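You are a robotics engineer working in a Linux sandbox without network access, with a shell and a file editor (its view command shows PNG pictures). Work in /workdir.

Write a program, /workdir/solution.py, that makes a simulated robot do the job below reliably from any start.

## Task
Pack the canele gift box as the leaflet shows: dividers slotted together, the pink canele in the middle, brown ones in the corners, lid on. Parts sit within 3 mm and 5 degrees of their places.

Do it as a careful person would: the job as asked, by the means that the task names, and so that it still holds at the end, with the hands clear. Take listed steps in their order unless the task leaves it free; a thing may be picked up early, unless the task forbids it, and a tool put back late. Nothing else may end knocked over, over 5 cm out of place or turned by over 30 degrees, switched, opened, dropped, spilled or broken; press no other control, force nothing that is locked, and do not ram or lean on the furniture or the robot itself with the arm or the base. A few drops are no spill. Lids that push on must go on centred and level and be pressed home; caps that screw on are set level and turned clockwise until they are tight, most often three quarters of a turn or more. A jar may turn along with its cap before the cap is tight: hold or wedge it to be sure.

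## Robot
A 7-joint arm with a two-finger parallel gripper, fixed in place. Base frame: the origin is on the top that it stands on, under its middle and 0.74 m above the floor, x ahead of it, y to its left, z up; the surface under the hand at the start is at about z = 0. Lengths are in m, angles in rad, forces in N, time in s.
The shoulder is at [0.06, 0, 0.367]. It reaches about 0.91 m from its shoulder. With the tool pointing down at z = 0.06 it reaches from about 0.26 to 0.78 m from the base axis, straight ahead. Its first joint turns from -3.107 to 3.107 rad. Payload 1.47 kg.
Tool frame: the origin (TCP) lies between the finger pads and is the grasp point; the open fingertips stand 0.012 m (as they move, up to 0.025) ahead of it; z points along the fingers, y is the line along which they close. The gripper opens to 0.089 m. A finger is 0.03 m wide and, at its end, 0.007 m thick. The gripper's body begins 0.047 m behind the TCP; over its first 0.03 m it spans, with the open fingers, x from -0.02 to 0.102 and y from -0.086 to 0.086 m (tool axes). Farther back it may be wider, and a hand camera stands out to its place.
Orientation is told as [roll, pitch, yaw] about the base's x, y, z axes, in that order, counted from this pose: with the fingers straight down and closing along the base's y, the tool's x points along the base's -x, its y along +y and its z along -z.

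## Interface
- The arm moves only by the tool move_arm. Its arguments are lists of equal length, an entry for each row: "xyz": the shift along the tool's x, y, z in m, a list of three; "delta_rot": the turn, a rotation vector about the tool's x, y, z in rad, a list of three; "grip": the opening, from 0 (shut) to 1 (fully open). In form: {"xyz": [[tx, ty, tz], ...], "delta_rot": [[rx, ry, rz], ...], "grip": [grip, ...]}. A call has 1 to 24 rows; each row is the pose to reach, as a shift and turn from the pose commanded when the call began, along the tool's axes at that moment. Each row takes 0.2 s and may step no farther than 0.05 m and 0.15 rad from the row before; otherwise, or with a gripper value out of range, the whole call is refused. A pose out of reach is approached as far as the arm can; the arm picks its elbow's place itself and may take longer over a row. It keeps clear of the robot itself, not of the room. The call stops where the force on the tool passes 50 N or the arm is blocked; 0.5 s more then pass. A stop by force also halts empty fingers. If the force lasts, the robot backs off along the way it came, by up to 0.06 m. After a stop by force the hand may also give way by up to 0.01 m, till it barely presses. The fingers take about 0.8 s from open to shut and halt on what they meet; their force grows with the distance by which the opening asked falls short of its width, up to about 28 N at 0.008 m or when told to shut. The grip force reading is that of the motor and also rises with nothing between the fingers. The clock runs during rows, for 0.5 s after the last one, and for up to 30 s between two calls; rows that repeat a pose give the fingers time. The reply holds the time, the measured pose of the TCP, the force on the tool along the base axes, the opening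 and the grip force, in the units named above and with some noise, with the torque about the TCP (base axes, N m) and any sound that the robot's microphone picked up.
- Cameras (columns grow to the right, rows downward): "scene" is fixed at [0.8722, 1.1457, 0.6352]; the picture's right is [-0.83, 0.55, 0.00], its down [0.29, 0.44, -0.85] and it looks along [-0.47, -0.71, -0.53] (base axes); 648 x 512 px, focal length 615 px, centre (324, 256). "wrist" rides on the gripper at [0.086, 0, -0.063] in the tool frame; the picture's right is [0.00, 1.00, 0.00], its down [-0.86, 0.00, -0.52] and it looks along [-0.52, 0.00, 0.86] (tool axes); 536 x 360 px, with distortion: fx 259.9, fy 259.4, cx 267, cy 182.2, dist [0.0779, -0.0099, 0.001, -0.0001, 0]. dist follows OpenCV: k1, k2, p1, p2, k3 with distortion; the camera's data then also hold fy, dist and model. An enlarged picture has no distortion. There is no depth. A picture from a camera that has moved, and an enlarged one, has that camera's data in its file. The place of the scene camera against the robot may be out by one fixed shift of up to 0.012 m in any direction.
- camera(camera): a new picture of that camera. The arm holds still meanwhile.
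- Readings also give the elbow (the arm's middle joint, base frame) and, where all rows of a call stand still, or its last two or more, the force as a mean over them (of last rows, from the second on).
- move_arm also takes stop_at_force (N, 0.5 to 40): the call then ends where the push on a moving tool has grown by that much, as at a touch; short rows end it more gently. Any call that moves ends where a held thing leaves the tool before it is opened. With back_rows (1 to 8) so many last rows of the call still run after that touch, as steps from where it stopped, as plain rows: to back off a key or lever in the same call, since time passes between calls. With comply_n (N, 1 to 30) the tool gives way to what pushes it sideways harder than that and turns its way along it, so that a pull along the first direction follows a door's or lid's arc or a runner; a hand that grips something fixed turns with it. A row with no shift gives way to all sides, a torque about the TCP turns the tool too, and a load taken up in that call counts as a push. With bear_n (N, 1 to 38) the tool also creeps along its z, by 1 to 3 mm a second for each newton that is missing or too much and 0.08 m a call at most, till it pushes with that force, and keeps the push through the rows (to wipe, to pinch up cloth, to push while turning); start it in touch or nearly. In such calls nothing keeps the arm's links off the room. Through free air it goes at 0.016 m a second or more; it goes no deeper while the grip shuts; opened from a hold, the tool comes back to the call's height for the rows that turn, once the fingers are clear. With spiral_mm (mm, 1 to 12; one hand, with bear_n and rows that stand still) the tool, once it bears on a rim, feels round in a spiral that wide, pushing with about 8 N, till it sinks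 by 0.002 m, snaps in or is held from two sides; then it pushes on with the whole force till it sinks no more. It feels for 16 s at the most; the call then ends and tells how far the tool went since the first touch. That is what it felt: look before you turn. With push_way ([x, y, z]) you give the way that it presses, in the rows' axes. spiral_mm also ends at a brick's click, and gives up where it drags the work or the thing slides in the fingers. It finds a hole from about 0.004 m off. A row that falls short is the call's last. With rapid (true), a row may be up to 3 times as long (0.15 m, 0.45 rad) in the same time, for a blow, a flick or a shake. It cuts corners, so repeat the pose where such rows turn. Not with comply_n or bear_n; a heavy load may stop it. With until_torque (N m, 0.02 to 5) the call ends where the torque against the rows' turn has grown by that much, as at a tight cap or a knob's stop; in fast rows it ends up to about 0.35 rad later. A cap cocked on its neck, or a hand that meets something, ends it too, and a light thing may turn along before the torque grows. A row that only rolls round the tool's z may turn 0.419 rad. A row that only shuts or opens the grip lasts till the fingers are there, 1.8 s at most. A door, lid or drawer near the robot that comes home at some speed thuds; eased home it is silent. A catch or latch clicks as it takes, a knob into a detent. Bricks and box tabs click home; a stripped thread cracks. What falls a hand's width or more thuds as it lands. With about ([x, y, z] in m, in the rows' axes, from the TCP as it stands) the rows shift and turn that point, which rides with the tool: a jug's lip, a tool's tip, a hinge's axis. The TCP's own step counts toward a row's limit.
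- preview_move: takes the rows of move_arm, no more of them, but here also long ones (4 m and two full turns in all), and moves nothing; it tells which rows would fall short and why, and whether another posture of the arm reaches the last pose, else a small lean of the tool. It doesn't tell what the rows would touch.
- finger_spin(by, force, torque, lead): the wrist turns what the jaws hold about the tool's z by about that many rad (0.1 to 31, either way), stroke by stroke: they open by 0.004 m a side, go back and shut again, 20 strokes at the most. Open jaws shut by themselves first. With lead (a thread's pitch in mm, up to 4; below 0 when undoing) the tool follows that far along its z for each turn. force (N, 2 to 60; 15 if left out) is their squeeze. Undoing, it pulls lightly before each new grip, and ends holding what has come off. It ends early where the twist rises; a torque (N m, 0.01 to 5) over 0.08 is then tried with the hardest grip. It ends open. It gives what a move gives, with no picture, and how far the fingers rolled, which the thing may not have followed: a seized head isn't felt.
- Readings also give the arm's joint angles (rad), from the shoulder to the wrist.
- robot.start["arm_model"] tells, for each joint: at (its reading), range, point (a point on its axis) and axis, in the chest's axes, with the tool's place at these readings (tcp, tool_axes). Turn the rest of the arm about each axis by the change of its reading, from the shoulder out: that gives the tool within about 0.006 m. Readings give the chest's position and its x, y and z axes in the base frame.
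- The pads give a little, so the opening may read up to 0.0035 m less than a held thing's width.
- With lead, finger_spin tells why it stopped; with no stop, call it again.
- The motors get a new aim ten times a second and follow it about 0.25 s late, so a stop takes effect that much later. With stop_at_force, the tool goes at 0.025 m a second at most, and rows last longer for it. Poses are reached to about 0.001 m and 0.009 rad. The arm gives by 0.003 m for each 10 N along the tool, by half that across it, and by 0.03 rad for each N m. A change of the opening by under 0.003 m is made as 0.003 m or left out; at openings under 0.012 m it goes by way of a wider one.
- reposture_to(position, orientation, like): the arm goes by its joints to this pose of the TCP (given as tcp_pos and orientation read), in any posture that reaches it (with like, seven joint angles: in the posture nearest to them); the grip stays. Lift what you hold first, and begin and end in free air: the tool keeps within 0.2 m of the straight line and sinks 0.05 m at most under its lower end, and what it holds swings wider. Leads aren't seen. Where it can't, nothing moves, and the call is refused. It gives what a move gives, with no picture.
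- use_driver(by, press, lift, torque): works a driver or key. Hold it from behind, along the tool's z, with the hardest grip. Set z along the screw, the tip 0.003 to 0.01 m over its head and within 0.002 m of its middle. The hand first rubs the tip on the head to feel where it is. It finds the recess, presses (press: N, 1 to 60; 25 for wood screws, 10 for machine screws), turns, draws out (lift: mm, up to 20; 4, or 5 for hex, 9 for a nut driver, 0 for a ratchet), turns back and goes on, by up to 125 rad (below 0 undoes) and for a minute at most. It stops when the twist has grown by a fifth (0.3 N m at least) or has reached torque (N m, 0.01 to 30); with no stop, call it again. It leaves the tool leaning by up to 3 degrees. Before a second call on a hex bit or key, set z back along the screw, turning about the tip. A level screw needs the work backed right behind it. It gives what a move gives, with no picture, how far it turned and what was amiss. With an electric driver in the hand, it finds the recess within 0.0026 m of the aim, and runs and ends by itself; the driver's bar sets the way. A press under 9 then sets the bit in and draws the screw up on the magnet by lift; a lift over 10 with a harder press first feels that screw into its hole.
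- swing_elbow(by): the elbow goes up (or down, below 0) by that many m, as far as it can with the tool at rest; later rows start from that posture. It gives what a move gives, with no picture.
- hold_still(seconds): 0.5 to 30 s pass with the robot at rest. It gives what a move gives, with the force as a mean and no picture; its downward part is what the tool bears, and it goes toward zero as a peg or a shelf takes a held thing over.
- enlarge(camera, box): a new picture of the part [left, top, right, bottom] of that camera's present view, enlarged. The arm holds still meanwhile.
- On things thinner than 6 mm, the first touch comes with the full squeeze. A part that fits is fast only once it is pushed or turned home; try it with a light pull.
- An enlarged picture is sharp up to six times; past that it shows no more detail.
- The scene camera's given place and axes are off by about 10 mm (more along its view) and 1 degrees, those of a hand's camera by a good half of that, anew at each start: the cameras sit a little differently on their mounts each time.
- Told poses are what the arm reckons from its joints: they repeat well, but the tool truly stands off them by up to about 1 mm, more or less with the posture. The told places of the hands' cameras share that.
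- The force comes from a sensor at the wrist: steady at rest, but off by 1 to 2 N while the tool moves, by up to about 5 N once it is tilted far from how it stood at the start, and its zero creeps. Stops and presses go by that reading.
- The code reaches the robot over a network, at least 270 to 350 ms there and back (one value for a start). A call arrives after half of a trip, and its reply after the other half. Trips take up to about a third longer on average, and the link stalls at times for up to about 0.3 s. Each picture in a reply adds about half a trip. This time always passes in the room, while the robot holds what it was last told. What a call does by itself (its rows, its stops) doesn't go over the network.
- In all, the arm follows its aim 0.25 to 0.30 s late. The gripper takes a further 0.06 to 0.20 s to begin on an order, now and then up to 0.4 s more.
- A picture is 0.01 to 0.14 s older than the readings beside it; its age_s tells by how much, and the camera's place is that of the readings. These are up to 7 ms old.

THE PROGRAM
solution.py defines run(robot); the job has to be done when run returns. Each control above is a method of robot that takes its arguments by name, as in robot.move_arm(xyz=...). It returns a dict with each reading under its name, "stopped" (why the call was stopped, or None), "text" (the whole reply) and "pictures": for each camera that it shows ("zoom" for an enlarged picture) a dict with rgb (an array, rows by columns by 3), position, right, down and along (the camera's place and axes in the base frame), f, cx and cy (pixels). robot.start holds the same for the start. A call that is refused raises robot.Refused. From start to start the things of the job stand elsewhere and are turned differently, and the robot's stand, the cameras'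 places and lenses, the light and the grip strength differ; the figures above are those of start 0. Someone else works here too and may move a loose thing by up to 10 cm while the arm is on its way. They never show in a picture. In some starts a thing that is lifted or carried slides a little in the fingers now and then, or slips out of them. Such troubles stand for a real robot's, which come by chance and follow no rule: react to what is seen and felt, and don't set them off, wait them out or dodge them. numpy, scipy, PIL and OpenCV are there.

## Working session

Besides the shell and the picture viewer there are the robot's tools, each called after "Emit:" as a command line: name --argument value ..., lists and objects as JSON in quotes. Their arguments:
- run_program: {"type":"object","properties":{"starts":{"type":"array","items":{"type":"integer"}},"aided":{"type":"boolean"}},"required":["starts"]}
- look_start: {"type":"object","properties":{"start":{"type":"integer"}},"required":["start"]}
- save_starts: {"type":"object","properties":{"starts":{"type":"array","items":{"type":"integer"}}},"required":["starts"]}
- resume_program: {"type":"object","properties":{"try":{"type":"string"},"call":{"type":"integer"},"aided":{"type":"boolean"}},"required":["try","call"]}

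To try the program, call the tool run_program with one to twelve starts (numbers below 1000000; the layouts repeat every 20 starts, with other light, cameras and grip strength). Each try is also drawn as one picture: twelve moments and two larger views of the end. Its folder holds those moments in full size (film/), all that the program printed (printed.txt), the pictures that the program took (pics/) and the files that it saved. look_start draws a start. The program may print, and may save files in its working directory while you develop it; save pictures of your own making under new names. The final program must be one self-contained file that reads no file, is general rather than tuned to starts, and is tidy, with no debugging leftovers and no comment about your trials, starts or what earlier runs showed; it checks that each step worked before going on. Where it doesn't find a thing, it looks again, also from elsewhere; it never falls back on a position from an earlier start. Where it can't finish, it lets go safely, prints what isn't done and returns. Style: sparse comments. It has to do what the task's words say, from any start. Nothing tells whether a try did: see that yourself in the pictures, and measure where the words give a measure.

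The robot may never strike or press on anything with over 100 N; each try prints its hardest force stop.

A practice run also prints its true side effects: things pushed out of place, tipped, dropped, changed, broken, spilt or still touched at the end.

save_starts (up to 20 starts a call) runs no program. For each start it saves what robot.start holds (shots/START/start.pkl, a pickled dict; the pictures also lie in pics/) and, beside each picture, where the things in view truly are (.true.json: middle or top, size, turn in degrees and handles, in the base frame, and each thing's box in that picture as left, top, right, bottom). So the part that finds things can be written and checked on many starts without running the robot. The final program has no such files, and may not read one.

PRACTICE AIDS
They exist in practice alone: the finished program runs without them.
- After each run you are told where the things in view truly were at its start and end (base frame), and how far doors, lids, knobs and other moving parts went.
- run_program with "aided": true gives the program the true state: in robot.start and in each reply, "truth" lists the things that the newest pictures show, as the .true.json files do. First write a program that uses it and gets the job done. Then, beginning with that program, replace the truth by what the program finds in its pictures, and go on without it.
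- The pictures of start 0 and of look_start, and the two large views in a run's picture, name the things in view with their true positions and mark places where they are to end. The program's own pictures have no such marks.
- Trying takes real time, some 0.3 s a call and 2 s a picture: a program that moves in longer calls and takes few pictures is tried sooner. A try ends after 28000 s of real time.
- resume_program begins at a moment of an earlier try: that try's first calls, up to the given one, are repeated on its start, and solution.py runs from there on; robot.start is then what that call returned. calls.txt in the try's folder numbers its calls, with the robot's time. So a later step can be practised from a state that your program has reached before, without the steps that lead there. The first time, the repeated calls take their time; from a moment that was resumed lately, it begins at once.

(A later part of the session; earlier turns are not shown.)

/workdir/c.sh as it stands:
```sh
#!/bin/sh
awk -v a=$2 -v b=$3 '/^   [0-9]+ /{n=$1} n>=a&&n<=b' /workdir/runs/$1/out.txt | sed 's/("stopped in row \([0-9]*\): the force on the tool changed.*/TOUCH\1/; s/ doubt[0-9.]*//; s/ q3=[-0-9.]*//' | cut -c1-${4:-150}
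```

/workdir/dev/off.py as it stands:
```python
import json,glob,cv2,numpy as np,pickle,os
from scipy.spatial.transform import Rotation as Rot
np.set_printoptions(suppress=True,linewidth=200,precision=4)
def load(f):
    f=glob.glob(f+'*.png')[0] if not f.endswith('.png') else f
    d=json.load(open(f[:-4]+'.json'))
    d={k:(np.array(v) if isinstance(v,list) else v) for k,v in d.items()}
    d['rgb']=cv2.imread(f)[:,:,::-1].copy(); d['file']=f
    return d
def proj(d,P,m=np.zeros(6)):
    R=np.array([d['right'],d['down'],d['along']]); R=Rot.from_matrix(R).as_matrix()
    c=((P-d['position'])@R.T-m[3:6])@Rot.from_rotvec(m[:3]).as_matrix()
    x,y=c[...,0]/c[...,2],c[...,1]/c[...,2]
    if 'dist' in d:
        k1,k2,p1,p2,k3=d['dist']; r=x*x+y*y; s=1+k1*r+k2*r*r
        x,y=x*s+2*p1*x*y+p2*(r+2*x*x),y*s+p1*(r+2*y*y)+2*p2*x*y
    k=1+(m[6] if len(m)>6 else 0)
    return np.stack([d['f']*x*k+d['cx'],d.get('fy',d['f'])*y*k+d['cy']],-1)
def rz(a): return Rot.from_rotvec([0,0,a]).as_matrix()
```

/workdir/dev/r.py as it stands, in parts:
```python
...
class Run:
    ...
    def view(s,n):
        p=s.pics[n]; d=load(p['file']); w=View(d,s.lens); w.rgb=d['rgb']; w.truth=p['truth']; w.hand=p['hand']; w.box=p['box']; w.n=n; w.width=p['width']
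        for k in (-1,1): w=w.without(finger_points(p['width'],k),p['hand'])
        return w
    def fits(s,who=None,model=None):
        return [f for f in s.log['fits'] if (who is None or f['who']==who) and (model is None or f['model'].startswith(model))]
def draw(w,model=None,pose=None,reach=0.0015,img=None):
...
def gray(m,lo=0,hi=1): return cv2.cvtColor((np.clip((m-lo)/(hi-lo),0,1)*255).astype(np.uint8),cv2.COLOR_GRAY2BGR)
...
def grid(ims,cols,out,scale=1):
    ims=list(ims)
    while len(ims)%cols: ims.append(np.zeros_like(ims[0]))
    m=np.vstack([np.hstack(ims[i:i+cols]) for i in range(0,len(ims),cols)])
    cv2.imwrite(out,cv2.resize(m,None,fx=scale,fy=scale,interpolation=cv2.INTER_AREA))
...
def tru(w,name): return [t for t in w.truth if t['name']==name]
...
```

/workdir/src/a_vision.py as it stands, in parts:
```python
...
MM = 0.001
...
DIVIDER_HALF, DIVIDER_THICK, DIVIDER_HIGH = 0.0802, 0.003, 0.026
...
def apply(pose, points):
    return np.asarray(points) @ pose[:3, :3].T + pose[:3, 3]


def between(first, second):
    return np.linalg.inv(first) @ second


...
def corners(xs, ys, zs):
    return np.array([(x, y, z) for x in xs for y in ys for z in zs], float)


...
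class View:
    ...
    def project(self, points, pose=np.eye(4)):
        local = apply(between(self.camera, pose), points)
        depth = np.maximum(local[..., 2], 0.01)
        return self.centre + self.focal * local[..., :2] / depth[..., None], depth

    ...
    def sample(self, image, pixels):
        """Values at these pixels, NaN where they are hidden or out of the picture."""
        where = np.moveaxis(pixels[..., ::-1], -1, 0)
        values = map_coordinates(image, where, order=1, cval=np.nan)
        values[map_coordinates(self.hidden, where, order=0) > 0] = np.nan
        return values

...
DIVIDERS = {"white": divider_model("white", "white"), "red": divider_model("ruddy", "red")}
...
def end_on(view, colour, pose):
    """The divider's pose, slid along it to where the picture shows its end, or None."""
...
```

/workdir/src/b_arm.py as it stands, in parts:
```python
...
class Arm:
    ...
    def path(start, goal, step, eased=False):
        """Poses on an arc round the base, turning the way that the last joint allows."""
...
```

```bash
cd /workdir && cat > dev/f1.py <<'E'
from r import *
R=Run('025_start45')
ims=[]
for n in (28,40,58,70):
    w=R.view(n); f=[f for f in R.fits('divider_in_hand') if f['n']==[n]][0]
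    pose=f['pose']
    print(n,'camera in divider',between(pose,w.camera)[:3,3]*1000)
    im=draw(w,DIVIDERS['white'],pose)
    ims+= [im, gray(w.maps['white'])]
    for z in (0.0015,DIVIDER_HIGH-0.0015):
        sh=np.arange(-0.008,0.008,0.0005)
        print(z,np.round(w.sample(w.maps['white'],w.project(corners(DIVIDER_HALF+sh,[0],[z]),pose)[0]),2))
grid(ims,2,'m1.png',1.0)
E
cd dev && python f1.py && mv m1.png ..; ls -la ../m1.png
```

```text
28 camera in divider [ 93.0868  -0.4646 100.5378]
0.0015 [1.   1.   1.   0.93 0.91 0.89 0.91 0.87 0.47 0.42 0.41 0.4  0.39 0.39 0.41 0.32 0.03 0.   0.   0.   0.   0.   0.   0.   0.   0.   0.   0.   0.   0.   0.   0.  ]
0.024499999999999997 [1.   1.   1.   1.   1.   1.   1.   1.   1.   1.   1.   1.   0.93 0.9  0.9  0.86 0.45 0.42 0.4  0.38 0.39 0.36 0.03 0.   0.   0.   0.   0.   0.   0.   0.   0.  ]
40 camera in divider [ 97.7555  -0.4837 100.3806]
0.0015 [1.   1.   1.   1.   1.   1.   1.   1.   1.   1.   1.   1.   0.96 0.94 0.93 0.92 0.84 0.48 0.48 0.48 0.45 0.46 0.45 0.49 0.47 0.   0.   0.   0.   0.   0.   0.  ]
0.024499999999999997 [1.   1.   1.   1.   1.   1.   1.   1.   1.   1.   1.   1.   1.   1.   1.   1.   1.   1.   1.   1.   1.   0.97 0.93 0.93 0.91 0.47 0.48 0.48 0.45 0.46 0.5  0.  ]
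58 camera in divider [ 93.4113  -0.2828 100.4417]
0.0015 [1.   1.   0.98 1.   0.87 0.9  0.89 0.9  0.83 0.29 0.27 0.27 0.26 0.25 0.25 0.24 0.05 0.   0.   0.   0.   0.   0.   0.   0.   0.   0.   0.   0.   0.   0.   0.  ]
0.024499999999999997 [1.   1.   1.   1.   1.   1.   1.   1.   1.   1.   1.   0.99 0.99 0.86 0.89 0.89 0.83 0.26 0.26 0.26 0.25 0.24 0.09 0.   0.   0.   0.   0.   0.   0.   0.   0.  ]
70 camera in divider [96.6112 -0.4774 99.9092]
0.0015 [0.99 0.98 0.98 0.98 0.96 0.96 0.97 0.98 0.97 0.98 0.91 0.83 0.83 0.83 0.8  0.46 0.29 0.27 0.26 0.26 0.27 0.26 0.29 0.   0.   0.   0.   0.   0.   0.   0.   0.  ]
0.024499999999999997 [0.99 0.98 0.97 0.98 0.98 0.99 0.99 0.99 0.96 0.97 0.97 0.98 0.99 0.99 0.97 0.96 0.97 0.98 0.98 0.93 0.82 0.81 0.82 0.41 0.28 0.25 0.25 0.26 0.27 0.   0.   0.  ]
-rw-r--r-- 1 agent agent 1342413 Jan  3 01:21 ../m1.png
```

View /workdir/m1.png

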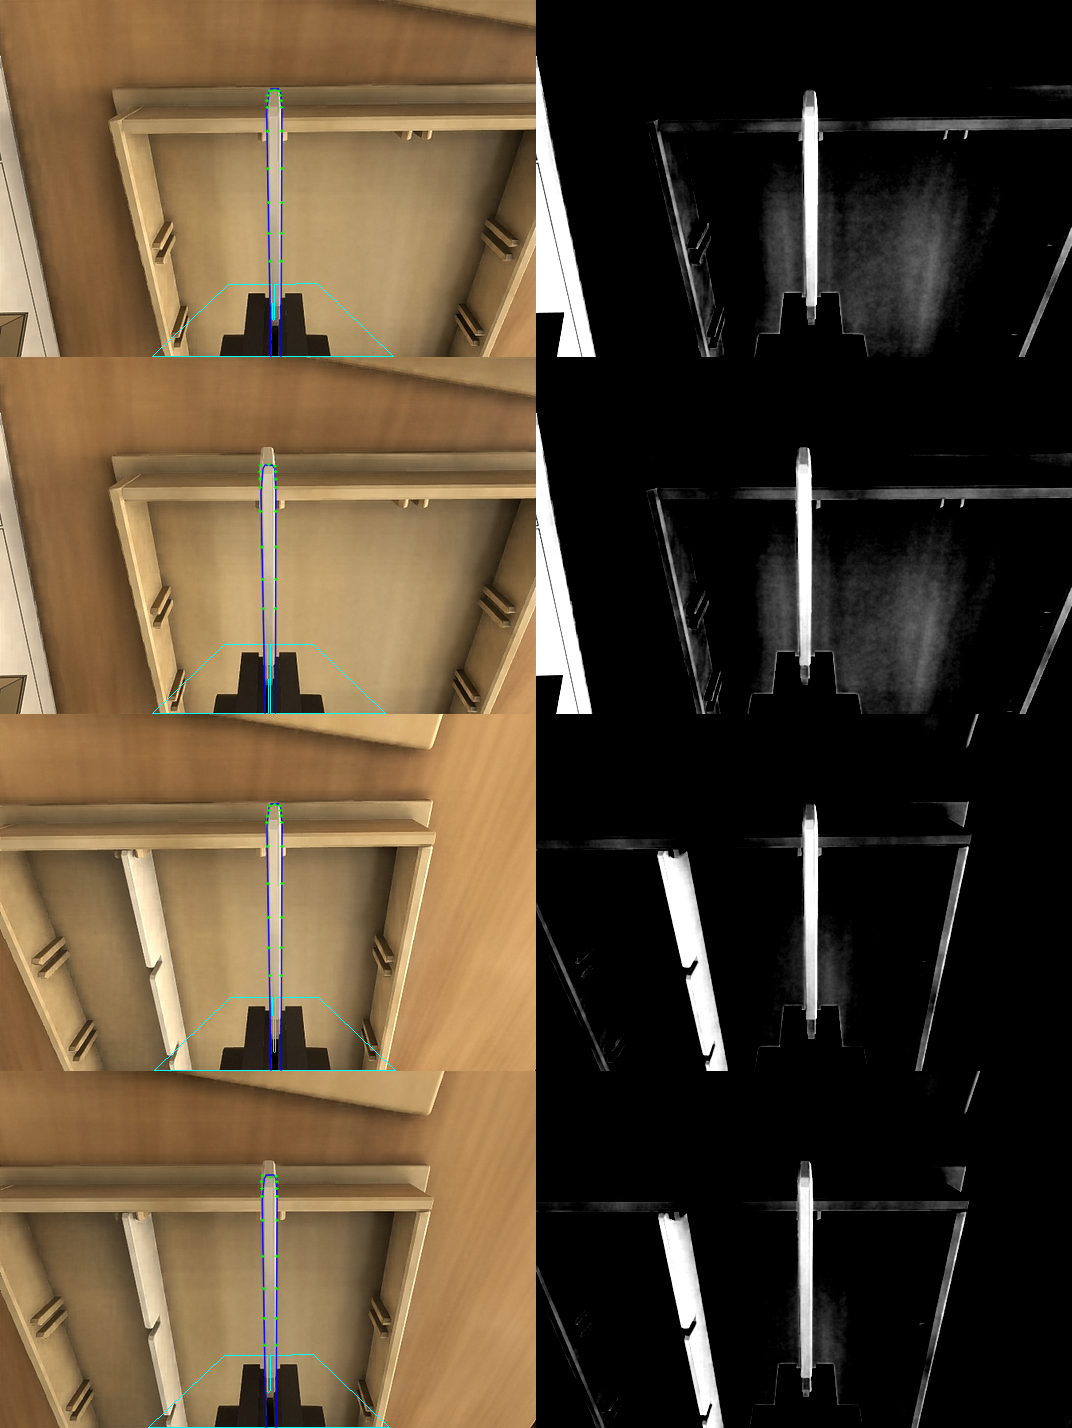

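```bash
cd /workdir && cat > dev/f2.py <<'E'
from r import *
import sys
def prof(view, img, pose, z, side=0.0035):
    shifts=np.arange(-0.02,0.02,0.2*MM)
    def at(y): return view.sample(img, view.project(corners(DIVIDER_HALF+shifts,[y],[z]),pose)[0])
    return shifts, at(0), at(-side), at(side)
def new(view,colour,pose,mode):
    beyond = between(pose, view.camera)[0, 3] > DIVIDER_HALF
    z=0.0015 if beyond else DIVIDER_HIGH-0.0015
    img = view.chroma[...,1]/0.25 if colour=='white' else view.maps['red']
    if mode=='hue' and colour=='red': img=view.maps['ruddy']
    s,c,l,r=prof(view,img,pose,z)
    if mode=='hue': p=np.clip(c-(l+r)/2,-0.2,0.6)/0.6
    else: p=c
    drop=np.nan_to_num(-gaussian_filter1d(p,3,order=1,mode='nearest',truncate=2.5))*7.5
    return s[drop.argmax()]*1000, drop.max()
rows=[]
for d in sorted(glob.glob('/workdir/runs/02[05]_start*')):
    R=Run(os.path.basename(d))
    for f in R.fits(None,'div'):
        if f['who'] not in ('divider_in_hand','fetch_divider'): continue
        n=f['n'][0]; w=R.view(n); colour=f['model'][4:]; pose=f['pose']
        T=tru(w,'box divider')
        if not T: continue
        mid=apply(pose,(0,0,.013)); t=min(T,key=lambda t:np.linalg.norm(t['centre']-mid))
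        true=(np.array(t['centre'])-mid)@pose[:3,0]*1000
        o=end_on(w,colour,pose); o=np.nan if o is None else between(pose,o)[0,3]*1000
        a=new(w,colour,pose,'raw'); b=new(w,colour,pose,'hue')
        rows.append((os.path.basename(d),n,f['who'][:5],colour,true,o-true,a[0]-true,a[1],b[0]-true,b[1],between(pose,w.camera)[0,3]*1000))
pickle.dump(rows,open('/tmp/rows.pkl','wb'))
for who in ('fetch','divid'):
  for colour in ('white','red'):
    X=np.array([r[4:] for r in rows if r[2]==who and r[3]==colour])
    print(who,colour,len(X))
    for k,nm in ((1,'old'),(2,'raw'),(4,'hue')):
        e=X[:,k]; print('  ',nm,'med %.2f'%np.nanmedian(e),'sd %.2f'%(1.48*np.nanmedian(abs(e-np.nanmedian(e)))),'>2:',(abs(e)>2).sum(),'nan',np.isnan(e).sum(), 'min drop', X[:,k+1].min().round(2) if k>1 else '')
for r in rows:
    if abs(r[8])>1.8 or r[9]<0.45: print(r[:4],np.round(r[4:],1))
E
cd dev && time python f2.py
```

```text
fetch white 70
   old med 0.11 sd 0.68 >2: 0 nan 0 min drop 
   raw med 0.18 sd 0.87 >2: 17 nan 0 min drop 0.59
   hue med 0.57 sd 0.68 >2: 0 nan 0 min drop 0.79
fetch red 54
   old med -0.41 sd 0.65 >2: 1 nan 0 min drop 
   raw med -0.41 sd 0.65 >2: 1 nan 0 min drop 0.59
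   hue med 0.15 sd 0.58 >2: 2 nan 0 min drop 0.93
divid white 60
   old med 0.01 sd 1.17 >2: 15 nan 0 min drop 
   raw med 0.95 sd 0.69 >2: 0 nan 0 min drop 0.55
   hue med 0.78 sd 0.78 >2: 4 nan 0 min drop 0.51
divid red 56
   old med -0.19 sd 0.47 >2: 0 nan 0 min drop 
   raw med -0.19 sd 0.47 >2: 0 nan 0 min drop 0.71
   hue med 0.09 sd 0.42 >2: 0 nan 0 min drop 0.96
('025_start41', 74, 'fetch', 'red') [-7.7  1.9  1.9  0.9  2.5  1.  99.7]
('025_start41', 76, 'fetch', 'red') [-6.4  2.   2.   0.9  2.6  1.  99.6]
('025_start45', 58, 'divid', 'white') [-0.8 -3.   1.2  0.8 -2.8  0.5 93.4]
('025_start45', 203, 'divid', 'white') [-1.2 -3.4  1.2  0.7 -3.2  0.5 92.3]
('025_start45', 267, 'divid', 'white') [-0.9 -3.1  1.9  0.7 -2.3  0.5 93.8]
('025_start45', 331, 'divid', 'white') [-1.2 -3.   1.6  0.6 -2.6  0.5 92.7]
real	0m5.122s
user	0m4.419s
sys	0m0.252s
```

```bash
cd /workdir && ./c.sh 025_start46 52 100 170 | grep -v "^   [0-9]* move.*q3" | head -70
```

```text
   52 move t101 [ 390.1 -441.5   43.1] F[-0.2, -0.2, 0.5] w12.7/13.0 g0.2  
   53 move t102 [ 389.5 -441.5  100.3] F[0.0, -0.3, -0.2] w12.7/13.0 g0.0  
   54 move t106 [ 368.4 -356.1  191.4] F[0.2, 0.2, 1.1] w88.3/88.8 g0.1  
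     fit#55 track_box box [368.8 -415.0 0.0 y-90.1 t0.0] d[-0.2  1.3  0. ] m1.00 n52 err [-0.2  0.  -0. ] tyaw 0.0 ttilt 0
     fit#55 divider_sits div-white [369.1 -442.5 6.0 y-0.2 t0.0] d[ 0.3 -0.5  0. ] m0.56 n29 err [ 0.1 -0.5  0. ] tyaw 180.0 ttilt 0
STEP pack_divider red
   56 move t108 [ 523.3 -364.2  255.6] F[0.0, -0.2, 0.2] w88.3/88.8 g0.0  
   58 move t112 [ 589.2 -434.8  100. ] F[-0.2, -0.1, 0.1] w18.3/18.0 g0.0  
     fit#59 fetch_divider div-red [590.9 -401.6 10.0 y-90.2 t0.0] d[0.  0.1 0. ] m0.79 n41 err [-0.1 -1.6  0. ] tyaw 90.0 ttilt 0
     end_on -2.0
   60 move t113 [ 592.6 -423.7   71.1] F[0.5, -0.6, 1.8] w18.3/18.0 g0.1  
   61 move t116 [ 589.1 -419.3   42.7] F[0.2, 0.0, 0.1] w18.3/18.0 g0.1 touch5 
   62 move t118 [ 589.3 -420.2   43.6] F[-0.4, 0.3, 2.3] w2.8/0.0 g25.1  
   63 move t120 [ 588.6 -419.7   90.7] F[-0.3, -0.3, 0.1] w2.8/0.0 g24.6  
   64 move t124 [ 341.6 -455.1   98.5] F[0.4, -0.2, 0.2] w2.8/0.0 g24.9  
     fit#65 track_box box [368.7 -415.1 0.0 y-90.2 t0.0] d[ 0.1 -0.2  0. ] m1.00 n43 err [-0.3 -0.1  0. ] tyaw 0.0 ttilt 0
     fit#66 divider_in_hand div-red [341.5 -434.6 64.8 y-90.1 t0.1] d[ 0.  -0.2  0. ] m1.00 n14 err [-0.5  0.4 -0.2] tyaw 90.0 ttilt 0
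     end_on 0.2
   67 move t126 [ 341.5 -435.4   74.8] F[0.1, 0.0, 0.1] w2.8/0.0 g25.8  
   68 move t131 [ 342.3 -435.7   56.4] F[0.2, 0.0, 0.5] w2.8/0.0 g24.7 touch3 TOUCH16
   69 move t132 [ 341.8 -435.3   69.7] F[-0.4, -0.1, 0.0] w2.8/0.0 g25.3  
   70 move t135 [ 341.8 -436.5   56.5] F[-0.4, 0.2, 1.4] w2.8/0.0 g25.1 touch3 
   71 move t137 [ 342.1 -436.7   56.5] F[-0.1, 0.1, 1.2] w2.8/0.0 g25.0 touch5 TOUCH2
   72 move t138 [ 341.8 -436.3   69.4] F[-0.1, -0.3, 0.2] w2.8/0.0 g25.2  
   73 move t141 [ 341.6 -436.    60.9] F[-0.1, 0.2, 1.4] w2.8/0.0 g25.0 touch3 TOUCH9
   74 move t142 [ 340.8 -435.5   69.6] F[-0.2, -0.1, 0.0] w2.8/0.0 g24.7  
   75 move t145 [ 342.1 -434.7   63.2] F[-0.2, -0.1, 0.2] w2.8/0.0 g25.1 touch3 TOUCH7
   76 move t146 [ 342.1 -435.    69.7] F[0.1, -0.2, 0.1] w2.8/0.0 g25.0  
   77 move t147 [ 340.8 -455.2   99.9] F[-0.3, -0.4, 0.2] w2.8/0.0 g25.2  
     fit#78 track_box box [368.5 -415.7 0.0 y-90.4 t0.0] d[ 0.6 -0.2  0. ] m1.00 n43 err [-0.5  0.3  0. ] tyaw 0.0 ttilt 0
     fit#79 divider_in_hand div-red [340.8 -434.9 66.2 y-89.9 t0.0] d[0.  0.1 0. ] m1.00 n15 err [-1.2  0.1  0.2] tyaw 90.0 ttilt 0
     end_on -0.2
   80 move t150 [ 340.7 -436.4   75.8] F[-0.1, -0.4, 0.4] w2.8/0.0 g24.9  
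   81 move t154 [ 341.2 -436.1   60.4] F[-0.2, -0.1, 0.3] w2.8/0.0 g24.7 touch3 TOUCH14
   82 move t155 [ 341.4 -436.5   70.8] F[-0.3, 0.0, 0.2] w2.8/0.0 g25.2  
   83 move t159 [ 341.6 -435.4   56.5] F[-0.4, -0.4, 0.8] w2.8/0.0 g24.6 touch3 TOUCH12
   84 move t160 [ 340.7 -434.7   69.7] F[-0.2, -0.3, 0.2] w2.8/0.0 g25.3  
   85 move t164 [ 340.4 -437.    56.4] F[-0.4, 0.0, 0.9] w2.8/0.0 g25.1 touch3 TOUCH11
   86 move t165 [ 340.1 -436.5   69.1] F[-0.4, 0.3, 0.3] w2.8/0.0 g26.0  
   87 move t167 [ 341.3 -436.6   62.3] F[-0.2, -0.1, 0.4] w2.8/0.0 g25.3 touch3 TOUCH8
   88 move t169 [ 341.6 -437.1   70.1] F[-0.1, 0.2, 0.3] w2.8/0.0 g25.1  
TROUBLE pack_divider the divider does not go in call 88
   89 move t170 [ 341.2 -437.2  103.4] F[-0.3, 0.0, 0.2] w2.8/0.0 g25.2  
   90 move t175 [ 589.  -419.2  102.7] F[-0.2, 0.0, 0.2] w2.8/0.0 g24.7  
   91 move t180 [ 588.5 -419.2   63.6] F[-0.2, -0.5, 0.0] w2.8/0.0 g25.4 touch3 
   92 move t183 [ 589.2 -419.1   43.5] F[-0.1, -0.1, 1.1] w2.8/0.0 g25.8 touch3 
   93 move t184 [ 589.2 -419.6   43.7] F[-1.2, -0.2, 3.1] w14.8/14.8 g0.1  
   94 move t186 [ 589.5 -419.3  120.2] F[-0.1, -0.3, 0.3] w14.8/14.8 g0.2  
STEP pack_divider red
   95 move t188 [ 368.6 -356.7  191.2] F[-0.1, -0.3, 0.8] w88.8/88.8 g0.1  
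     fit#96 track_box box [368.1 -416.1 0.0 y-90.6 t0.0] d[ 0.4 -0.4  0. ] m0.98 n46 err [0.1 0.9 0. ] tyaw -1.0 ttilt 0
     fit#96 divider_sits div-red [341.1 -415.8 6.0 y-90.6 t0.0] d[0. 0. 0.] m0.00 n0 err [-27.9 -25.8   0. ] tyaw 179.0 ttilt 0
   97 move t192 [ 544.  -364.9  251.7] F[-1.1, -0.4, 0.6] w88.8/88.8 g0.2  
   99 move t195 [ 626.7 -431.8  100.6] F[-0.6, -0.1, 1.0] w17.6/18.0 g0.1  
     fit#100 fetch_divider div-red [626.5 -401.1 10.0 y-89.6 t0.0] d[ 0.  -0.4  0. ] m0.77 n40 err [-0.5 -1.1  0. ] tyaw 90.0 ttilt 0
     end_on -1.8
```

```bash
cd /workdir && cat > dev/f3.py <<'E'
from r import *
for d in sorted(glob.glob('/workdir/runs/0[12][0-9]_start*')):
    try: R=Run(os.path.basename(d))
    except Exception as e: continue
    if not R.pics: continue
    n=sorted(R.pics)[0]; 
    try: w=R.view(n)
    except Exception: continue
    cam=between(w.hand,w.camera)
    j=json.load(open(d+'/pics/000_wrist.json'))
    ray=cam[:3,:3]@np.array([0,-j['cy']/j['f'],1]); 
    x=cam[:3,3]+ray*((0.024-0.013)-cam[2,3])/ray[2]
    print(os.path.basename(d),(cam[:3,3]*1000).round(1),'f',round(j['f']),'top x',round(x[0]*1000,1))
E
cd dev && python f3.py | awk '!s[substr($1,5)]++'; grep -h "end_on" -B1 ../runs/025*/out.txt | grep -A1 divider_in_hand | grep end_on | awk '{print $2}' | sort -n | tr '\n' ' '
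```

```text
017_start1 [ 87.6   1.7 -60.4] f 260 top x 92.1
018_start20 [ 93.4   1.  -64.1] f 260 top x 97.8
018_start22 [ 80.6   0.8 -63.9] f 260 top x 85.4
018_start23 [ 84.3  -0.2 -61.5] f 260 top x 90.0
018_start24 [ 90.4   2.  -63.3] f 260 top x 95.5
018_start28 [ 84.1  -4.2 -56.6] f 260 top x 88.5
018_start33 [ 87.8  -4.4 -63.5] f 260 top x 92.7
018_start39 [ 84.7  -0.9 -62.8] f 260 top x 89.7
018_start46 [ 70.2  -2.6 -50.1] f 260 top x 74.2
019_start31 [ 93.5  -5.4 -69.4] f 260 top x 99.2
019_start38 [ 89.5   2.8 -63.7] f 260 top x 94.6
019_start43 [ 92.2  -2.1 -59.2] f 260 top x 98.0
019_start59 [ 89.8  -0.8 -76.5] f 260 top x 94.7
020_start32 [ 90.3   0.9 -52.4] f 260 top x 94.7
020_start34 [ 88.   -3.3 -65.3] f 260 top x 93.7
020_start35 [ 85.5  -2.3 -57.1] f 260 top x 89.7
020_start36 [ 91.4  -2.9 -68.4] f 260 top x 96.4
020_start37 [ 85.    0.9 -64.6] f 260 top x 90.9
020_start42 [ 91.6   2.4 -71.6] f 260 top x 96.6
020_start44 [ 86.7 -10.2 -67. ] f 260 top x 91.2
020_start48 [ 85.5  -1.3 -58.3] f 260 top x 90.4
025_start40 [ 82.6  -0.1 -61.7] f 260 top x 87.4
025_start41 [ 89.1   3.  -67.7] f 260 top x 93.7
025_start45 [ 84.    1.2 -62.5] f 260 top x 89.1
025_start47 [ 85.3   0.7 -58.8] f 260 top x 90.3
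025_start53 [ 88.7   4.4 -68.6] f 260 top x 93.3
-4.8 -4.6 -4.2 -4.2 -4.0 -4.0 -3.8 -3.6 -1.4 -1.0 -0.6 -0.6 -0.6 -0.4 -0.4 -0.4 -0.4 -0.2 -0.2 -0.2 -0.2 -0.2 -0.2 -0.2 -0.2 -0.0 -0.0 -0.0 -0.0 -0.0 -0.0 -0.0 -0.0 -0.0 -0.0 -0.0 -0.0 0.2 0.2 0.2 0.2 0.2 0.2 0.2 0.2 0.2 0.2 0.2 0.2 0.4 0.4 0.4 0.4 0.4 0.4 0.6 0.6 0.6 0.8 0.8 1.2 1.2 4.2 
```

```bash
cd /workdir && ./c.sh 025_start41 180 300 200 | grep -v "^     fit.*track_box" | cut -c1-230
```

```text
   180 repo t311 [383.5 129.5 101.7] F[0.1, 1.0, -0.3] w42.8/-1.0 g0.0  
     fit#181 locate_canele can-green [399.2 129.4 10.8 y0.0 t1.3] d[-0.5  0.2 -0. ] m0.92 n57 err [-0.4 -0.8  0.3] tyaw 158.0 ttilt 0
     fit#181 locate_canele can-green [399.4 129.2 10.0 y0.0 t0.0] d[-0.3  0.   0. ] m0.94 n58 err [-0.6 -0.8 -0.5] tyaw 158.0 ttilt 0
   LOCATED [399.4 129.2 10.0 y0.0 t0.0] m0.94 ('err', array([-0.6, -0.8, -0.5]), 'true', [0.4, 0.13, 0.029], 'tilt', 0)
   182 move t313 [399.8 129.2  76.5] F[0.4, 0.5, 0.4] w42.8/43.0 g0.1  
   183 move t315 [399.8 129.2  60.7] F[0.4, 0.2, 0.2] w42.8/43.0 g0.1 touch3 
   184 move t317 [399.8 129.2  60.7] F[-0.2, 0.2, 2.0] w31.2/29.7 g7.2  
   185 move t319 [399.3 129.1 110.2] F[0.4, 0.8, -0.4] w31.2/29.7 g7.3  
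   186 move t322 [460.1 366.8 111. ] F[0.6, 0.0, 0.2] w28.1/29.7 g0.0  ('stopped in row 15: the held thing left the tool; the commanded pose is now the measured one', ['stopped in row 15: the held thi
TROUBLE pack_canele the move was stopped: stopped in row 15: the held thing left the tool; the commanded pose is now the measured one call 186
   187 move t324 [460.2 366.9 111.1] F[0.4, 0.1, 0.3] w40.0/40.1 g0.1  
   188 move t325 [459.8 366.7 119.8] F[0.1, 0.1, 0.2] w40.0/40.1 g0.1  
STEP pack_canele
   189 move t326 [400.8 372.8 107.3] F[1.5, -0.9, 0.8] w43.2/43.0 g0.0  
   190 repo t328 [400.4 372.4 107.3] F[0.7, -1.0, 0.4] w43.2/-1.0 g0.0  
   192 move t330 [346.1 377.6 191.1] F[0.8, -0.7, 0.5] w88.4/88.8 g0.1  
     fit#191 canele_in_cell can-green [461.5 368.5 6.0 y-5.7 t0.0] d[1.9 2.4 0. ] m0.54 n13 err [0.5 2.5 1.5] tyaw 175.0 ttilt 94
     fit#191 canele_in_cell can-green [461.6 368.5 6.0 y0.0 t0.0] d[ 0.3 -1.8  0. ] m0.50 n12 err [0.6 2.5 1.5] tyaw 175.0 ttilt 94
   194 move t331 [346.6 377.9 190.9] F[0.9, -1.2, 0.6] w88.4/88.8 g0.0  
   196 move t334 [388.1 182.7 255.2] F[1.2, -0.2, 0.6] w88.4/88.8 g0.1  
   198 move t336 [398.9 365.7 116.8] F[0.9, -1.1, 0.3] w42.8/43.0 g0.0  
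   200 move t338 [446.  363.1 108.4] F[0.3, 1.4, 0.0] w42.8/43.0 g0.1  
   201 repo t340 [446.2 362.7 108.3] F[0.5, 1.2, -0.6] w42.8/-1.0 g0.1  
     fit#202 locate_canele can-green [462.2 362.5 3.9 y0.0 t1.4] d[-0.2 -0.2 -0.7] m0.42 n22 err [ 0.9 -3.3 -0.6] tyaw 175.0 ttilt 94
     fit#202 locate_canele can-green [462.0 362.8 6.0 y0.0 t0.0] d[-0.3  0.2  0. ] m0.42 n22 err [ 1.  -3.2  1.5] tyaw 175.0 ttilt 94
   203 move t343 [460.8 360.6 113.2] F[0.4, 1.0, 0.2] w42.8/43.0 g0.1  
   LOCATED [459.1 347.4 22.0 y-7.9 t83.0] m0.76 ('err', array([ 0.6, -0.4,  1.2]), 'true', [0.461, 0.366, 0.023], 'tilt', 94)
STEP move_canele green
   205 move t347 [461.4 365.9  95.8] F[0.4, 0.4, 0.0] w42.8/43.0 g0.0  
   206 move t352 [461.5 365.9  57.2] F[0.5, 0.2, -0.1] w42.8/43.0 g0.1 touch3 
   207 move t352 [461.2 365.9  56. ] F[0.4, 0.1, 0.0] w42.8/43.0 g0.1 touch3 
   208 move t354 [461.7 365.5  56.5] F[1.0, 1.2, 2.7] w35.6/33.0 g10.0  
   209 move t357 [461.1 364.9 126.1] F[0.6, -0.1, -0.4] w35.2/33.0 g9.6  
   210 move t359 [475.  222.7 134.4] F[0.5, 0.4, -0.1] w35.2/33.0 g9.2  
   211 move t361 [474.6 222.4  84.8] F[0.6, 0.2, -0.3] w35.2/33.0 g9.8  
   212 move t363 [474.1 222.7  69.4] F[0.4, 0.4, -0.3] w35.2/33.0 g9.4 touch3 
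   213 move t365 [474.5 222.8  64.8] F[0.3, 0.3, 0.1] w35.2/33.0 g9.7 touch2.5 
   214 move t367 [474.5 222.7  64.7] F[0.0, 0.3, 0.3] w40.8/41.0 g0.1  
   215 move t368 [474.5 222.5  84.3] F[0.6, 0.3, -0.5] w40.8/41.0 g0.0  
   216 move t370 [474.1 222.5 120.3] F[0.2, 0.5, -0.2] w40.8/41.0 g0.1  
   217 move t372 [421.  198.3 110.8] F[0.7, -0.7, 0.0] w44.0/43.0 g0.1  
   218 repo t374 [420.6 197.8 111. ] F[0.8, -1.0, 0.0] w44.0/-1.0 g0.0  
   220 move t376 [456.6 220.5 102.1] F[0.5, 1.0, -0.2] w44.0/43.0 g0.0  
     fit#221 locate_canele can-green [483.8 223.0 29.0 y0.1 t20.5] d[8.  0.  4.3] m0.51 n38 err [ 3.3 -0.9 19.3] tyaw -179.0 ttilt 94
     fit#221 locate_canele can-green [474.8 221.9 10.0 y0.0 t0.0] d[-1. -1.  0.] m0.32 n20 err [ 0.8 -2.1  1.5] tyaw -179.0 ttilt 94
   222 move t380 [474.5 220.7 133.8] F[0.3, 0.7, -0.2] w44.0/43.0 g0.1  
   LOCATED [474.3 204.7 27.7 y-1.9 t88.7] m0.82 ('err', array([ 0.9, -0.8,  1.2]), 'true', [0.474, 0.224, 0.027], 'tilt', 94)
STEP move_canele green
   224 move t382 [475.2 250.8  83.2] F[0.2, 0.1, 0.5] w44.0/43.0 g0.1  
   225 move t387 [476.1 250.1  44.1] F[0.5, 0.4, 0.5] w44.0/43.0 g0.1 touch3 
   226 move t388 [476.  249.8  41.9] F[0.3, 0.5, 0.5] w44.0/43.0 g0.0 touch3 
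   227 move t389 [476.  249.8  42.1] F[0.1, 0.3, 1.1] w31.6/29.7 g8.3  
   228 move t392 [475.7 250.3 112.1] F[0.9, 0.1, 0.7] w31.6/29.7 g6.6  
   229 move t397 [417.2 152.7 128.2] F[0.8, -1.7, -0.3] w31.6/29.7 g6.9  
   230 move t401 [397.3 128.9 132.5] F[0.8, -2.3, 0.6] w31.6/29.7 g6.7  (None, ['the forearm leant on something, up to 8 N'])
   231 move t404 [398.4 132.2 115.2] F[0.9, -2.4, 0.6] w31.6/29.7 g6.3  ('stopped in row 5: the arm was blocked (upper arm on something outside); the commanded pose is now the measured one', ['the for
TROUBLE move_canele the move was stopped: stopped in row 5: the arm was blocked (upper arm on something outside); the commanded pose is now the measured one call 231
TROUBLE pack_canele the move was stopped: stopped in row 5: the arm was blocked (upper arm on something outside); the commanded pose is now the measured one call 231
   232 move t409 [462.8 222.7 105.8] F[0.5, 0.1, -0.2] w31.6/29.7 g6.1  (None, ['the upper arm leant on something, up to 17 N', 'hardest press of base, trunk or arm so far: 56 N', 'stops so far: 1'])
   233 move t411 [476.7 252.  103.1] F[0.6, 0.6, 0.1] w31.6/29.7 g6.2  (None, ['hardest press of base, trunk or arm so far: 56 N', 'stops so far: 1'])
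   234 move t416 [476.3 252.4  64. ] F[0.7, 0.2, 0.0] w31.6/29.7 g5.8 touch3 (None, ['hardest press of base, trunk or arm so far: 56 N', 'stops so far: 1'])
   235 move t419 [476.2 252.3  42.6] F[0.9, 0.9, 0.1] w31.6/29.7 g6.4 touch3 (None, ['hardest press of base, trunk or arm so far: 56 N', 'stops so far: 1'])
   236 move t421 [476.1 251.6  42.8] F[0.5, 0.4, 0.4] w44.0/43.6 g0.0  (None, ['hardest press of base, trunk or arm so far: 56 N', 'stops so far: 1'])
   237 move t422 [475.7 251.3 121. ] F[0.5, 0.5, 0.1] w44.0/43.6 g0.1  (None, ['hardest press of base, trunk or arm so far: 56 N', 'stops so far: 1'])
STEP pack_canele
   238 move t426 [406.3 364.8 108.7] F[1.1, -1.0, 0.6] w44.0/43.0 g0.1  (None, ['out of reach, approached as far as the arm can: row 16 (row 16: joint 7 at its end (1 is at the shoulder); short by 0.0
   239 repo t429 [400.6 372.1 107.7] F[1.0, -1.0, 0.4] w42.0/-1.0 g0.0  (None, ['hardest press of base, trunk or arm so far: 56 N', 'stops so far: 1'])
   241 move t431 [345.1 377.  190.5] F[1.3, -1.2, 0.5] w88.4/88.8 g0.0  (None, ['hardest press of base, trunk or arm so far: 56 N', 'stops so far: 1'])
   243 move t433 [360.7 410.3 310.9] F[0.9, -1.1, 0.3] w88.4/88.8 g0.0  (None, ['hardest press of base, trunk or arm so far: 56 N', 'stops so far: 1'])
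   245 move t435 [361.  411.4 191.2] F[1.4, -0.9, 0.5] w88.4/88.8 g0.0  (None, ['hardest press of base, trunk or arm so far: 56 N', 'stops so far: 1'])
   247 move t437 [415.9 408.1 108.3] F[1.0, -1.1, 1.0] w42.8/43.0 g0.1  (None, ['hardest press of base, trunk or arm so far: 56 N', 'stops so far: 1'])
   249 move t439 [360.5 410.5 191. ] F[0.9, -1.3, 0.4] w88.8/88.8 g0.1  (None, ['hardest press of base, trunk or arm so far: 56 N', 'stops so far: 1'])
   251 move t441 [360.8 410.5 191.5] F[1.0, -1.1, 1.1] w88.8/88.8 g0.0  (None, ['hardest press of base, trunk or arm so far: 56 N', 'stops so far: 1'])
   253 move t443 [388.1 181.1 255.9] F[0.8, -0.8, 0.0] w88.8/88.8 g0.0  (None, ['hardest press of base, trunk or arm so far: 56 N', 'stops so far: 1'])
   255 move t446 [426.  263.2 110.2] F[1.8, -0.6, 0.7] w43.2/43.0 g0.0  (None, ['hardest press of base, trunk or arm so far: 56 N', 'stops so far: 1'])
   257 move t449 [461.1 222.1 102.3] F[0.0, 1.4, 0.0] w43.2/43.0 g0.1  (None, ['hardest press of base, trunk or arm so far: 56 N', 'stops so far: 1'])
   258 repo t450 [462.1 222.  102.3] F[0.0, 1.2, -0.4] w43.2/-1.0 g0.1  (None, ['hardest press of base, trunk or arm so far: 56 N', 'stops so far: 1'])
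     fit#259 locate_canele can-green [478.7 224.9 23.9 y0.1 t6.6] d[4.1 0.3 8.6] m0.35 n22 err [ 1.6 -0.6 15.3] tyaw 179.0 ttilt 94
     fit#259 locate_canele can-green [475.0 224.2 10.0 y0.0 t0.0] d[ 0.4 -0.4  0. ] m0.29 n18 err [-0.  -1.8  1.5] tyaw 179.0 ttilt 94
   260 move t453 [473.1 226.8 123.3] F[-0.3, 0.8, -0.3] w43.2/43.0 g0.0  (None, ['hardest press of base, trunk or arm so far: 56 N', 'stops so far: 1'])
   LOCATED [474.1 207.0 26.8 y-3.1 t87.7] m0.75 ('err', array([ 0.1, -0.6,  0.5]), 'true', [0.475, 0.226, 0.027], 'tilt', 94)
STEP move_canele green
   262 move t459 [475.8 251.9  81.5] F[0.6, 0.3, 0.6] w43.2/43.0 g0.2  (None, ['hardest press of base, trunk or arm so far: 56 N', 'stops so far: 1'])
   263 move t464 [476.3 252.8  42.9] F[0.6, 0.0, 0.6] w43.2/43.0 g0.0 touch3 (None, ['hardest press of base, trunk or arm so far: 56 N', 'stops so far: 1'])
   264 move t465 [476.2 252.7  42. ] F[0.5, 0.6, 0.5] w43.2/43.0 g0.0 touch3 (None, ['hardest press of base, trunk or arm so far: 56 N', 'stops so far: 1'])
   265 move t466 [476.5 253.1  41. ] F[0.9, 0.2, 0.2] w31.6/29.7 g5.3  (None, ['hardest press of base, trunk or arm so far: 56 N', 'stops so far: 1'])
   266 move t468 [476.1 251.7 110.8] F[0.7, 0.5, -0.1] w31.6/29.7 g4.6  (None, ['hardest press of base, trunk or arm so far: 56 N', 'stops so far: 1'])
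   267 move t471 [465.5 230.2 114.7] F[0.6, 0.5, 0.0] w29.1/29.7 g0.1  ('stopped in row 8: the held thing left the tool; the commanded pose is now the measured one', ['hardest press of base, trunk or 
TROUBLE move_canele the move was stopped: stopped in row 8: the held thing left the tool; the commanded pose is now the measured one call 267
TROUBLE pack_canele the move was stopped: stopped in row 8: the held thing left the tool; the commanded pose is now the measured one call 267
   268 move t472 [465.5 230.6 114.4] F[0.9, 0.2, 0.3] w41.3/41.1 g0.1  (None, ['hardest press of base, trunk or arm so far: 56 N', 'stops so far: 1'])
   269 move t473 [465.5 230.3 119.9] F[0.4, 0.5, -0.2] w41.3/41.1 g0.1  (None, ['hardest press of base, trunk or arm so far: 56 N', 'stops so far: 1'])
STEP pack_canele
   270 move t476 [414.5 408.9 106.7] F[1.1, -1.1, 0.6] w41.3/43.0 g0.1  (None, ['hardest press of base, trunk or arm so far: 56 N', 'stops so far: 1'])
   271 repo t478 [415.2 407.9 108. ] F[1.2, -1.1, 0.5] w41.3/-1.0 g0.0  (None, ['hardest press of base, trunk or arm so far: 56 N', 'stops so far: 1'])
   273 move t480 [361.6 410.  190.8] F[1.2, -1.1, 0.8] w88.8/88.8 g0.1  (None, ['hardest press of base, trunk or arm so far: 56 N', 'stops so far: 1'])
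   275 move t482 [361.7 410.1 190.5] F[0.9, -0.9, 0.7] w88.8/88.8 g0.2  (None, ['hardest press of base, trunk or arm so far: 56 N', 'stops so far: 1'])
   277 move t484 [387.4 180.5 255.2] F[0.5, -0.7, 0.6] w88.8/88.8 g0.1  (None, ['hardest press of base, trunk or arm so far: 56 N', 'stops so far: 1'])
   279 move t487 [407.5 185.1 111.2] F[1.0, -0.6, 0.6] w43.2/43.0 g0.0  (None, ['hardest press of base, trunk or arm so far: 56 N', 'stops so far: 1'])
   280 repo t489 [407.3 184.4 111.4] F[0.6, -1.1, 0.6] w43.2/-1.0 g0.0  (None, ['hardest press of base, trunk or arm so far: 56 N', 'stops so far: 1'])
   282 move t492 [447.8 212.7 101.7] F[-0.2, 1.4, -0.4] w43.2/43.0 g0.2  (None, ['hardest press of base, trunk or arm so far: 56 N', 'stops so far: 1'])
     fit#283 locate_canele can-green [462.3 210.0 1.6 y-0.1 t5.1] d[-1.8 -1.5 -2.5] m0.31 n19 err [-5.2 -4.4 -7. ] tyaw 168.0 ttilt 94
     fit#283 locate_canele can-green [463.0 210.8 0.0 y0.0 t0.0] d[-1.1 -0.7  0. ] m0.34 n21 err [-5.  -5.2 -8.5] tyaw 168.0 ttilt 94
   284 move t495 [463.4 209.4 113.2] F[0.3, 0.6, 0.0] w43.2/43.0 g0.0  (None, ['hardest press of base, trunk or arm so far: 56 N', 'stops so far: 1'])
   LOCATED [463.5 198.1 26.9 y-15.1 t86.5] m0.74 ('err', array([ 0.3, -0.1,  1. ]), 'true', [0.468, 0.216, 0.027], 'tilt', 94)
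STEP move_canele green
   286 move t497 [476.1 242.3  83.8] F[0.3, 0.4, 0.0] w43.2/43.0 g0.1  (None, ['hardest press of base, trunk or arm so far: 56 N', 'stops so far: 1'])
   287 move t502 [475.5 242.   44.4] F[0.6, 0.7, 0.4] w43.2/43.0 g0.1 touch3 (None, ['hardest press of base, trunk or arm so far: 56 N', 'stops so far: 1'])
   288 move t503 [475.5 241.7  41.8] F[0.2, 0.5, 0.1] w43.2/43.0 g0.1 touch3 (None, ['hardest press of base, trunk or arm so far: 56 N', 'stops so far: 1'])
   289 move t504 [475.6 241.8  42.1] F[0.4, 0.7, 0.6] w31.6/29.7 g5.7  (None, ['hardest press of base, trunk or arm so far: 56 N', 'stops so far: 1'])
   290 move t506 [475.3 241.3 112.1] F[0.4, 0.6, -0.2] w31.6/29.7 g4.7  (None, ['hardest press of base, trunk or arm so far: 56 N', 'stops so far: 1'])
   291 move t512 [410.3 144.1 128.5] F[0.6, -2.2, 0.4] w31.6/29.7 g5.3  (None, ['hardest press of base, trunk or arm so far: 56 N', 'stops so far: 1'])
   292 move t516 [401.1 132.5 136.7] F[0.4, -2.4, 0.8] w31.6/29.7 g5.1  ('stopped in row 6: the arm was blocked (forearm on something outside); the commanded pose is now the measured one', ['the forea
TROUBLE move_canele the move was stopped: stopped in row 6: the arm was blocked (forearm on something outside); the commanded pose is now the measured one call 292
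TROUBLE pack_canele the move was stopped: stopped in row 6: the arm was blocked (forearm on something outside); the commanded pose is now the measured one call 292
   293 move t521 [466.8 225.2 108.3] F[0.5, 0.6, -0.7] w31.6/29.7 g5.4  (None, ['hardest press of base, trunk or arm so far: 56 N', 'stops so far: 2'])
   294 move t523 [476.7 244.  102.5] F[0.5, 0.4, -0.4] w31.6/29.7 g5.6  (None, ['hardest press of base, trunk or arm so far: 56 N', 'stops so far: 2'])
   295 move t528 [476.3 243.8  64.2] F[-0.1, 0.3, -0.3] w31.6/29.7 g5.1 touch3 (None, ['hardest press of base, trunk or arm so far: 56 N', 'stops so far: 2'])
   296 move t531 [475.8 243.7  42.5] F[0.6, 0.5, 0.0] w31.6/29.7 g4.9 touch3 (None, ['hardest press of base, trunk or arm so far: 56 N', 'stops so far: 2'])
   297 move t532 [475.9 243.6  42.5] F[0.7, 0.5, 0.3] w43.2/43.6 g0.1  (None, ['hardest press of base, trunk or arm so far: 56 N', 'stops so far: 2'])
   298 move t534 [475.9 242.9 119.5] F[0.6, 0.4, 0.1] w43.2/43.6 g0.1  (None, ['hardest press of base, trunk or arm so far: 56 N', 'stops so far: 2'])
STEP pack_canele
   299 move t537 [425.5 389.  109.3] F[0.5, -0.9, 0.5] w43.2/43.0 g0.0  (None, ['out of reach, approached as far as the arm can: row 13 (row 13: joint 7 at its end (1 is at the shoulder); short by 0.0
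   300 repo t540 [415.3 407.8 107.7] F[0.4, -1.1, 0.2] w43.2/-1.0 g0.1  (None, ['hardest press of base, trunk or arm so far: 56 N', 'stops so far: 2'])
```

```bash
cd /workdir && grep -E "^   (2(2[2-9]|3[0-3])|29[0-3]|37[0-4]|40[0-4]|45[2-6]) " runs/025_start41/out.txt | cut -c1-330; ls runs/025_start41/ runs/025_start41/film; sed -n 229,232p runs/025_start41/calls.txt | cut -c1-300
```

```text
   222 move t380 [474.5 220.7 133.8] F[0.3, 0.7, -0.2] w44.0/43.0 g0.1 q3=0.13  
   224 move t382 [475.2 250.8  83.2] F[0.2, 0.1, 0.5] w44.0/43.0 g0.1 q3=0.18  
   225 move t387 [476.1 250.1  44.1] F[0.5, 0.4, 0.5] w44.0/43.0 g0.1 q3=0.15 touch3 
   226 move t388 [476.  249.8  41.9] F[0.3, 0.5, 0.5] w44.0/43.0 g0.0 q3=0.14 touch3 
   227 move t389 [476.  249.8  42.1] F[0.1, 0.3, 1.1] w31.6/29.7 g8.3 q3=0.14  
   228 move t392 [475.7 250.3 112.1] F[0.9, 0.1, 0.7] w31.6/29.7 g6.6 q3=0.20  
   229 move t397 [417.2 152.7 128.2] F[0.8, -1.7, -0.3] w31.6/29.7 g6.9 q3=1.01  
   230 move t401 [397.3 128.9 132.5] F[0.8, -2.3, 0.6] w31.6/29.7 g6.7 q3=-0.85  (None, ['the forearm leant on something, up to 8 N'])
   231 move t404 [398.4 132.2 115.2] F[0.9, -2.4, 0.6] w31.6/29.7 g6.3 q3=-0.75  ('stopped in row 5: the arm was blocked (upper arm on something outside); the commanded pose is now the measured one', ['the forearm leant on something, up to 35 N', 'hardest press of base, trunk or arm so far: 56 N', 'stops so far: 1', 'stopped in 
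   232 move t409 [462.8 222.7 105.8] F[0.5, 0.1, -0.2] w31.6/29.7 g6.1 q3=-1.36  (None, ['the upper arm leant on something, up to 17 N', 'hardest press of base, trunk or arm so far: 56 N', 'stops so far: 1'])
   233 move t411 [476.7 252.  103.1] F[0.6, 0.6, 0.1] w31.6/29.7 g6.2 q3=-1.38  (None, ['hardest press of base, trunk or arm so far: 56 N', 'stops so far: 1'])
   290 move t506 [475.3 241.3 112.1] F[0.4, 0.6, -0.2] w31.6/29.7 g4.7 q3=-0.08  (None, ['hardest press of base, trunk or arm so far: 56 N', 'stops so far: 1'])
   291 move t512 [410.3 144.1 128.5] F[0.6, -2.2, 0.4] w31.6/29.7 g5.3 q3=1.01  (None, ['hardest press of base, trunk or arm so far: 56 N', 'stops so far: 1'])
   292 move t516 [401.1 132.5 136.7] F[0.4, -2.4, 0.8] w31.6/29.7 g5.1 q3=-0.84  ('stopped in row 6: the arm was blocked (forearm on something outside); the commanded pose is now the measured one', ['the forearm leant on something, up to 52 N', 'hardest press of base, trunk or arm so far: 56 N', 'stops so far: 2', 'stopped in ro
   293 move t521 [466.8 225.2 108.3] F[0.5, 0.6, -0.7] w31.6/29.7 g5.4 q3=-1.34  (None, ['hardest press of base, trunk or arm so far: 56 N', 'stops so far: 2'])
   370 move t656 [478.1 243.2 112.9] F[0.3, 1.1, -0.3] w31.6/29.7 g5.1 q3=0.25  (None, ['hardest press of base, trunk or arm so far: 56 N', 'stops so far: 2'])
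   371 move t661 [407.7 141.1 130.6] F[0.6, -1.6, 0.2] w31.6/29.7 g5.4 q3=0.64  (None, ['hardest press of base, trunk or arm so far: 56 N', 'stops so far: 2'])
   372 move t665 [395.6 128.4 132.3] F[0.9, -1.9, 0.5] w31.6/29.7 g5.2 q3=-0.71  (None, ['hardest press of base, trunk or arm so far: 56 N', 'stops so far: 2'])
   373 move t666 [399.1 130.6 137.3] F[0.8, -2.2, 0.5] w31.6/29.7 g5.4 q3=-0.80  ('stopped in row 1: the arm was blocked (forearm on something outside); the commanded pose is now the measured one', ['the forearm leant on something, up to 45 N', 'hardest press of base, trunk or arm so far: 56 N', 'stops so far: 3', 'stopped in ro
   374 move t671 [471.1 229.4 107.7] F[0.6, 0.6, -0.6] w31.6/29.7 g4.8 q3=-1.34  (None, ['the forearm leant on something, up to 15 N', 'hardest press of base, trunk or arm so far: 56 N', 'stops so far: 3'])
   400 move t722 [477.4 242.4 112.3] F[0.1, 0.8, 0.1] w31.6/29.7 g7.6 q3=0.14  (None, ['hardest press of base, trunk or arm so far: 56 N', 'stops so far: 3'])
   401 move t727 [408.4 140.3 130.2] F[0.4, -1.7, 0.2] w31.6/29.7 g7.5 q3=0.79  (None, ['hardest press of base, trunk or arm so far: 56 N', 'stops so far: 3'])
   402 move t731 [397.2 128.8 131.9] F[1.0, -2.4, 0.5] w31.6/29.7 g7.2 q3=-0.59  (None, ['hardest press of base, trunk or arm so far: 56 N', 'stops so far: 3'])
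   403 move t734 [398.3 131.5 107.6] F[0.8, -2.4, 0.8] w31.6/29.7 g7.6 q3=-0.71  ('stopped in row 5: the arm was blocked (upper arm on something outside); the commanded pose is now the measured one', ['the forearm leant on something, up to 36 N', 'hardest press of base, trunk or arm so far: 56 N', 'stops so far: 4', 'stopped in 
   404 move t739 [470.6 228.  104. ] F[0.2, 0.4, -0.4] w31.6/29.7 g7.4 q3=-1.36  (None, ['the upper arm leant on something, up to 8 N', 'hardest press of base, trunk or arm so far: 56 N', 'stops so far: 4'])
   452 move t820 [473.7 208.5 130. ] F[0.4, -2.0, 0.0] w31.2/29.7 g6.7 q3=0.64  (None, ['hardest press of base, trunk or arm so far: 56 N', 'stops so far: 4'])
   453 move t822 [472.3 203.9 132. ] F[0.6, -2.0, 0.3] w31.2/29.7 g7.4 q3=0.59  (None, ['hardest press of base, trunk or arm so far: 56 N', 'stops so far: 4'])
   454 move t824 [473.  203.4  82. ] F[0.4, -2.2, 0.2] w31.2/29.7 g7.2 q3=0.50  (None, ['hardest press of base, trunk or arm so far: 56 N', 'stops so far: 4'])
   455 move t826 [472.5 203.4  76.4] F[0.7, -2.3, 0.4] w31.2/29.7 g6.8 q3=0.49 touch3 ('stopped in row 4: the arm was blocked; the commanded pose is now the measured one', ['the forearm leant on something, up to 16 N', 'hardest press of base, trunk or arm so far: 56 N', 'stops so far: 5', 'stopped in row 4: the arm was blocked; 
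   456 move t831 [472.6 203.6  64.2] F[1.1, -2.2, 1.4] w31.2/29.7 g7.4 q3=0.47 touch2.5 ("stopped in row 20: the force on the tool changed by as much as was asked; the commanded pose now lies on the row's line, as far along as the tool got", ['the forearm leant on something, up to 10 N', 'hardest press of base, trunk or arm so f
runs/025_start41/:
calls.txt
film
film.png
log.pkl
out.txt
pics
printed.txt
solution.py

runs/025_start41/film:
00_0s.png
01_38s.png
02_94s.png
03_134s.png
04_191s.png
05_266s.png
06_416s.png
07_574s.png
08_713s.png
09_834s.png
10_1033s.png
11_1202s.png
229 396.8 s move_arm
230 401.4 s move_arm
231 403.8 s move_arm
232 408.7 s move_arm
```

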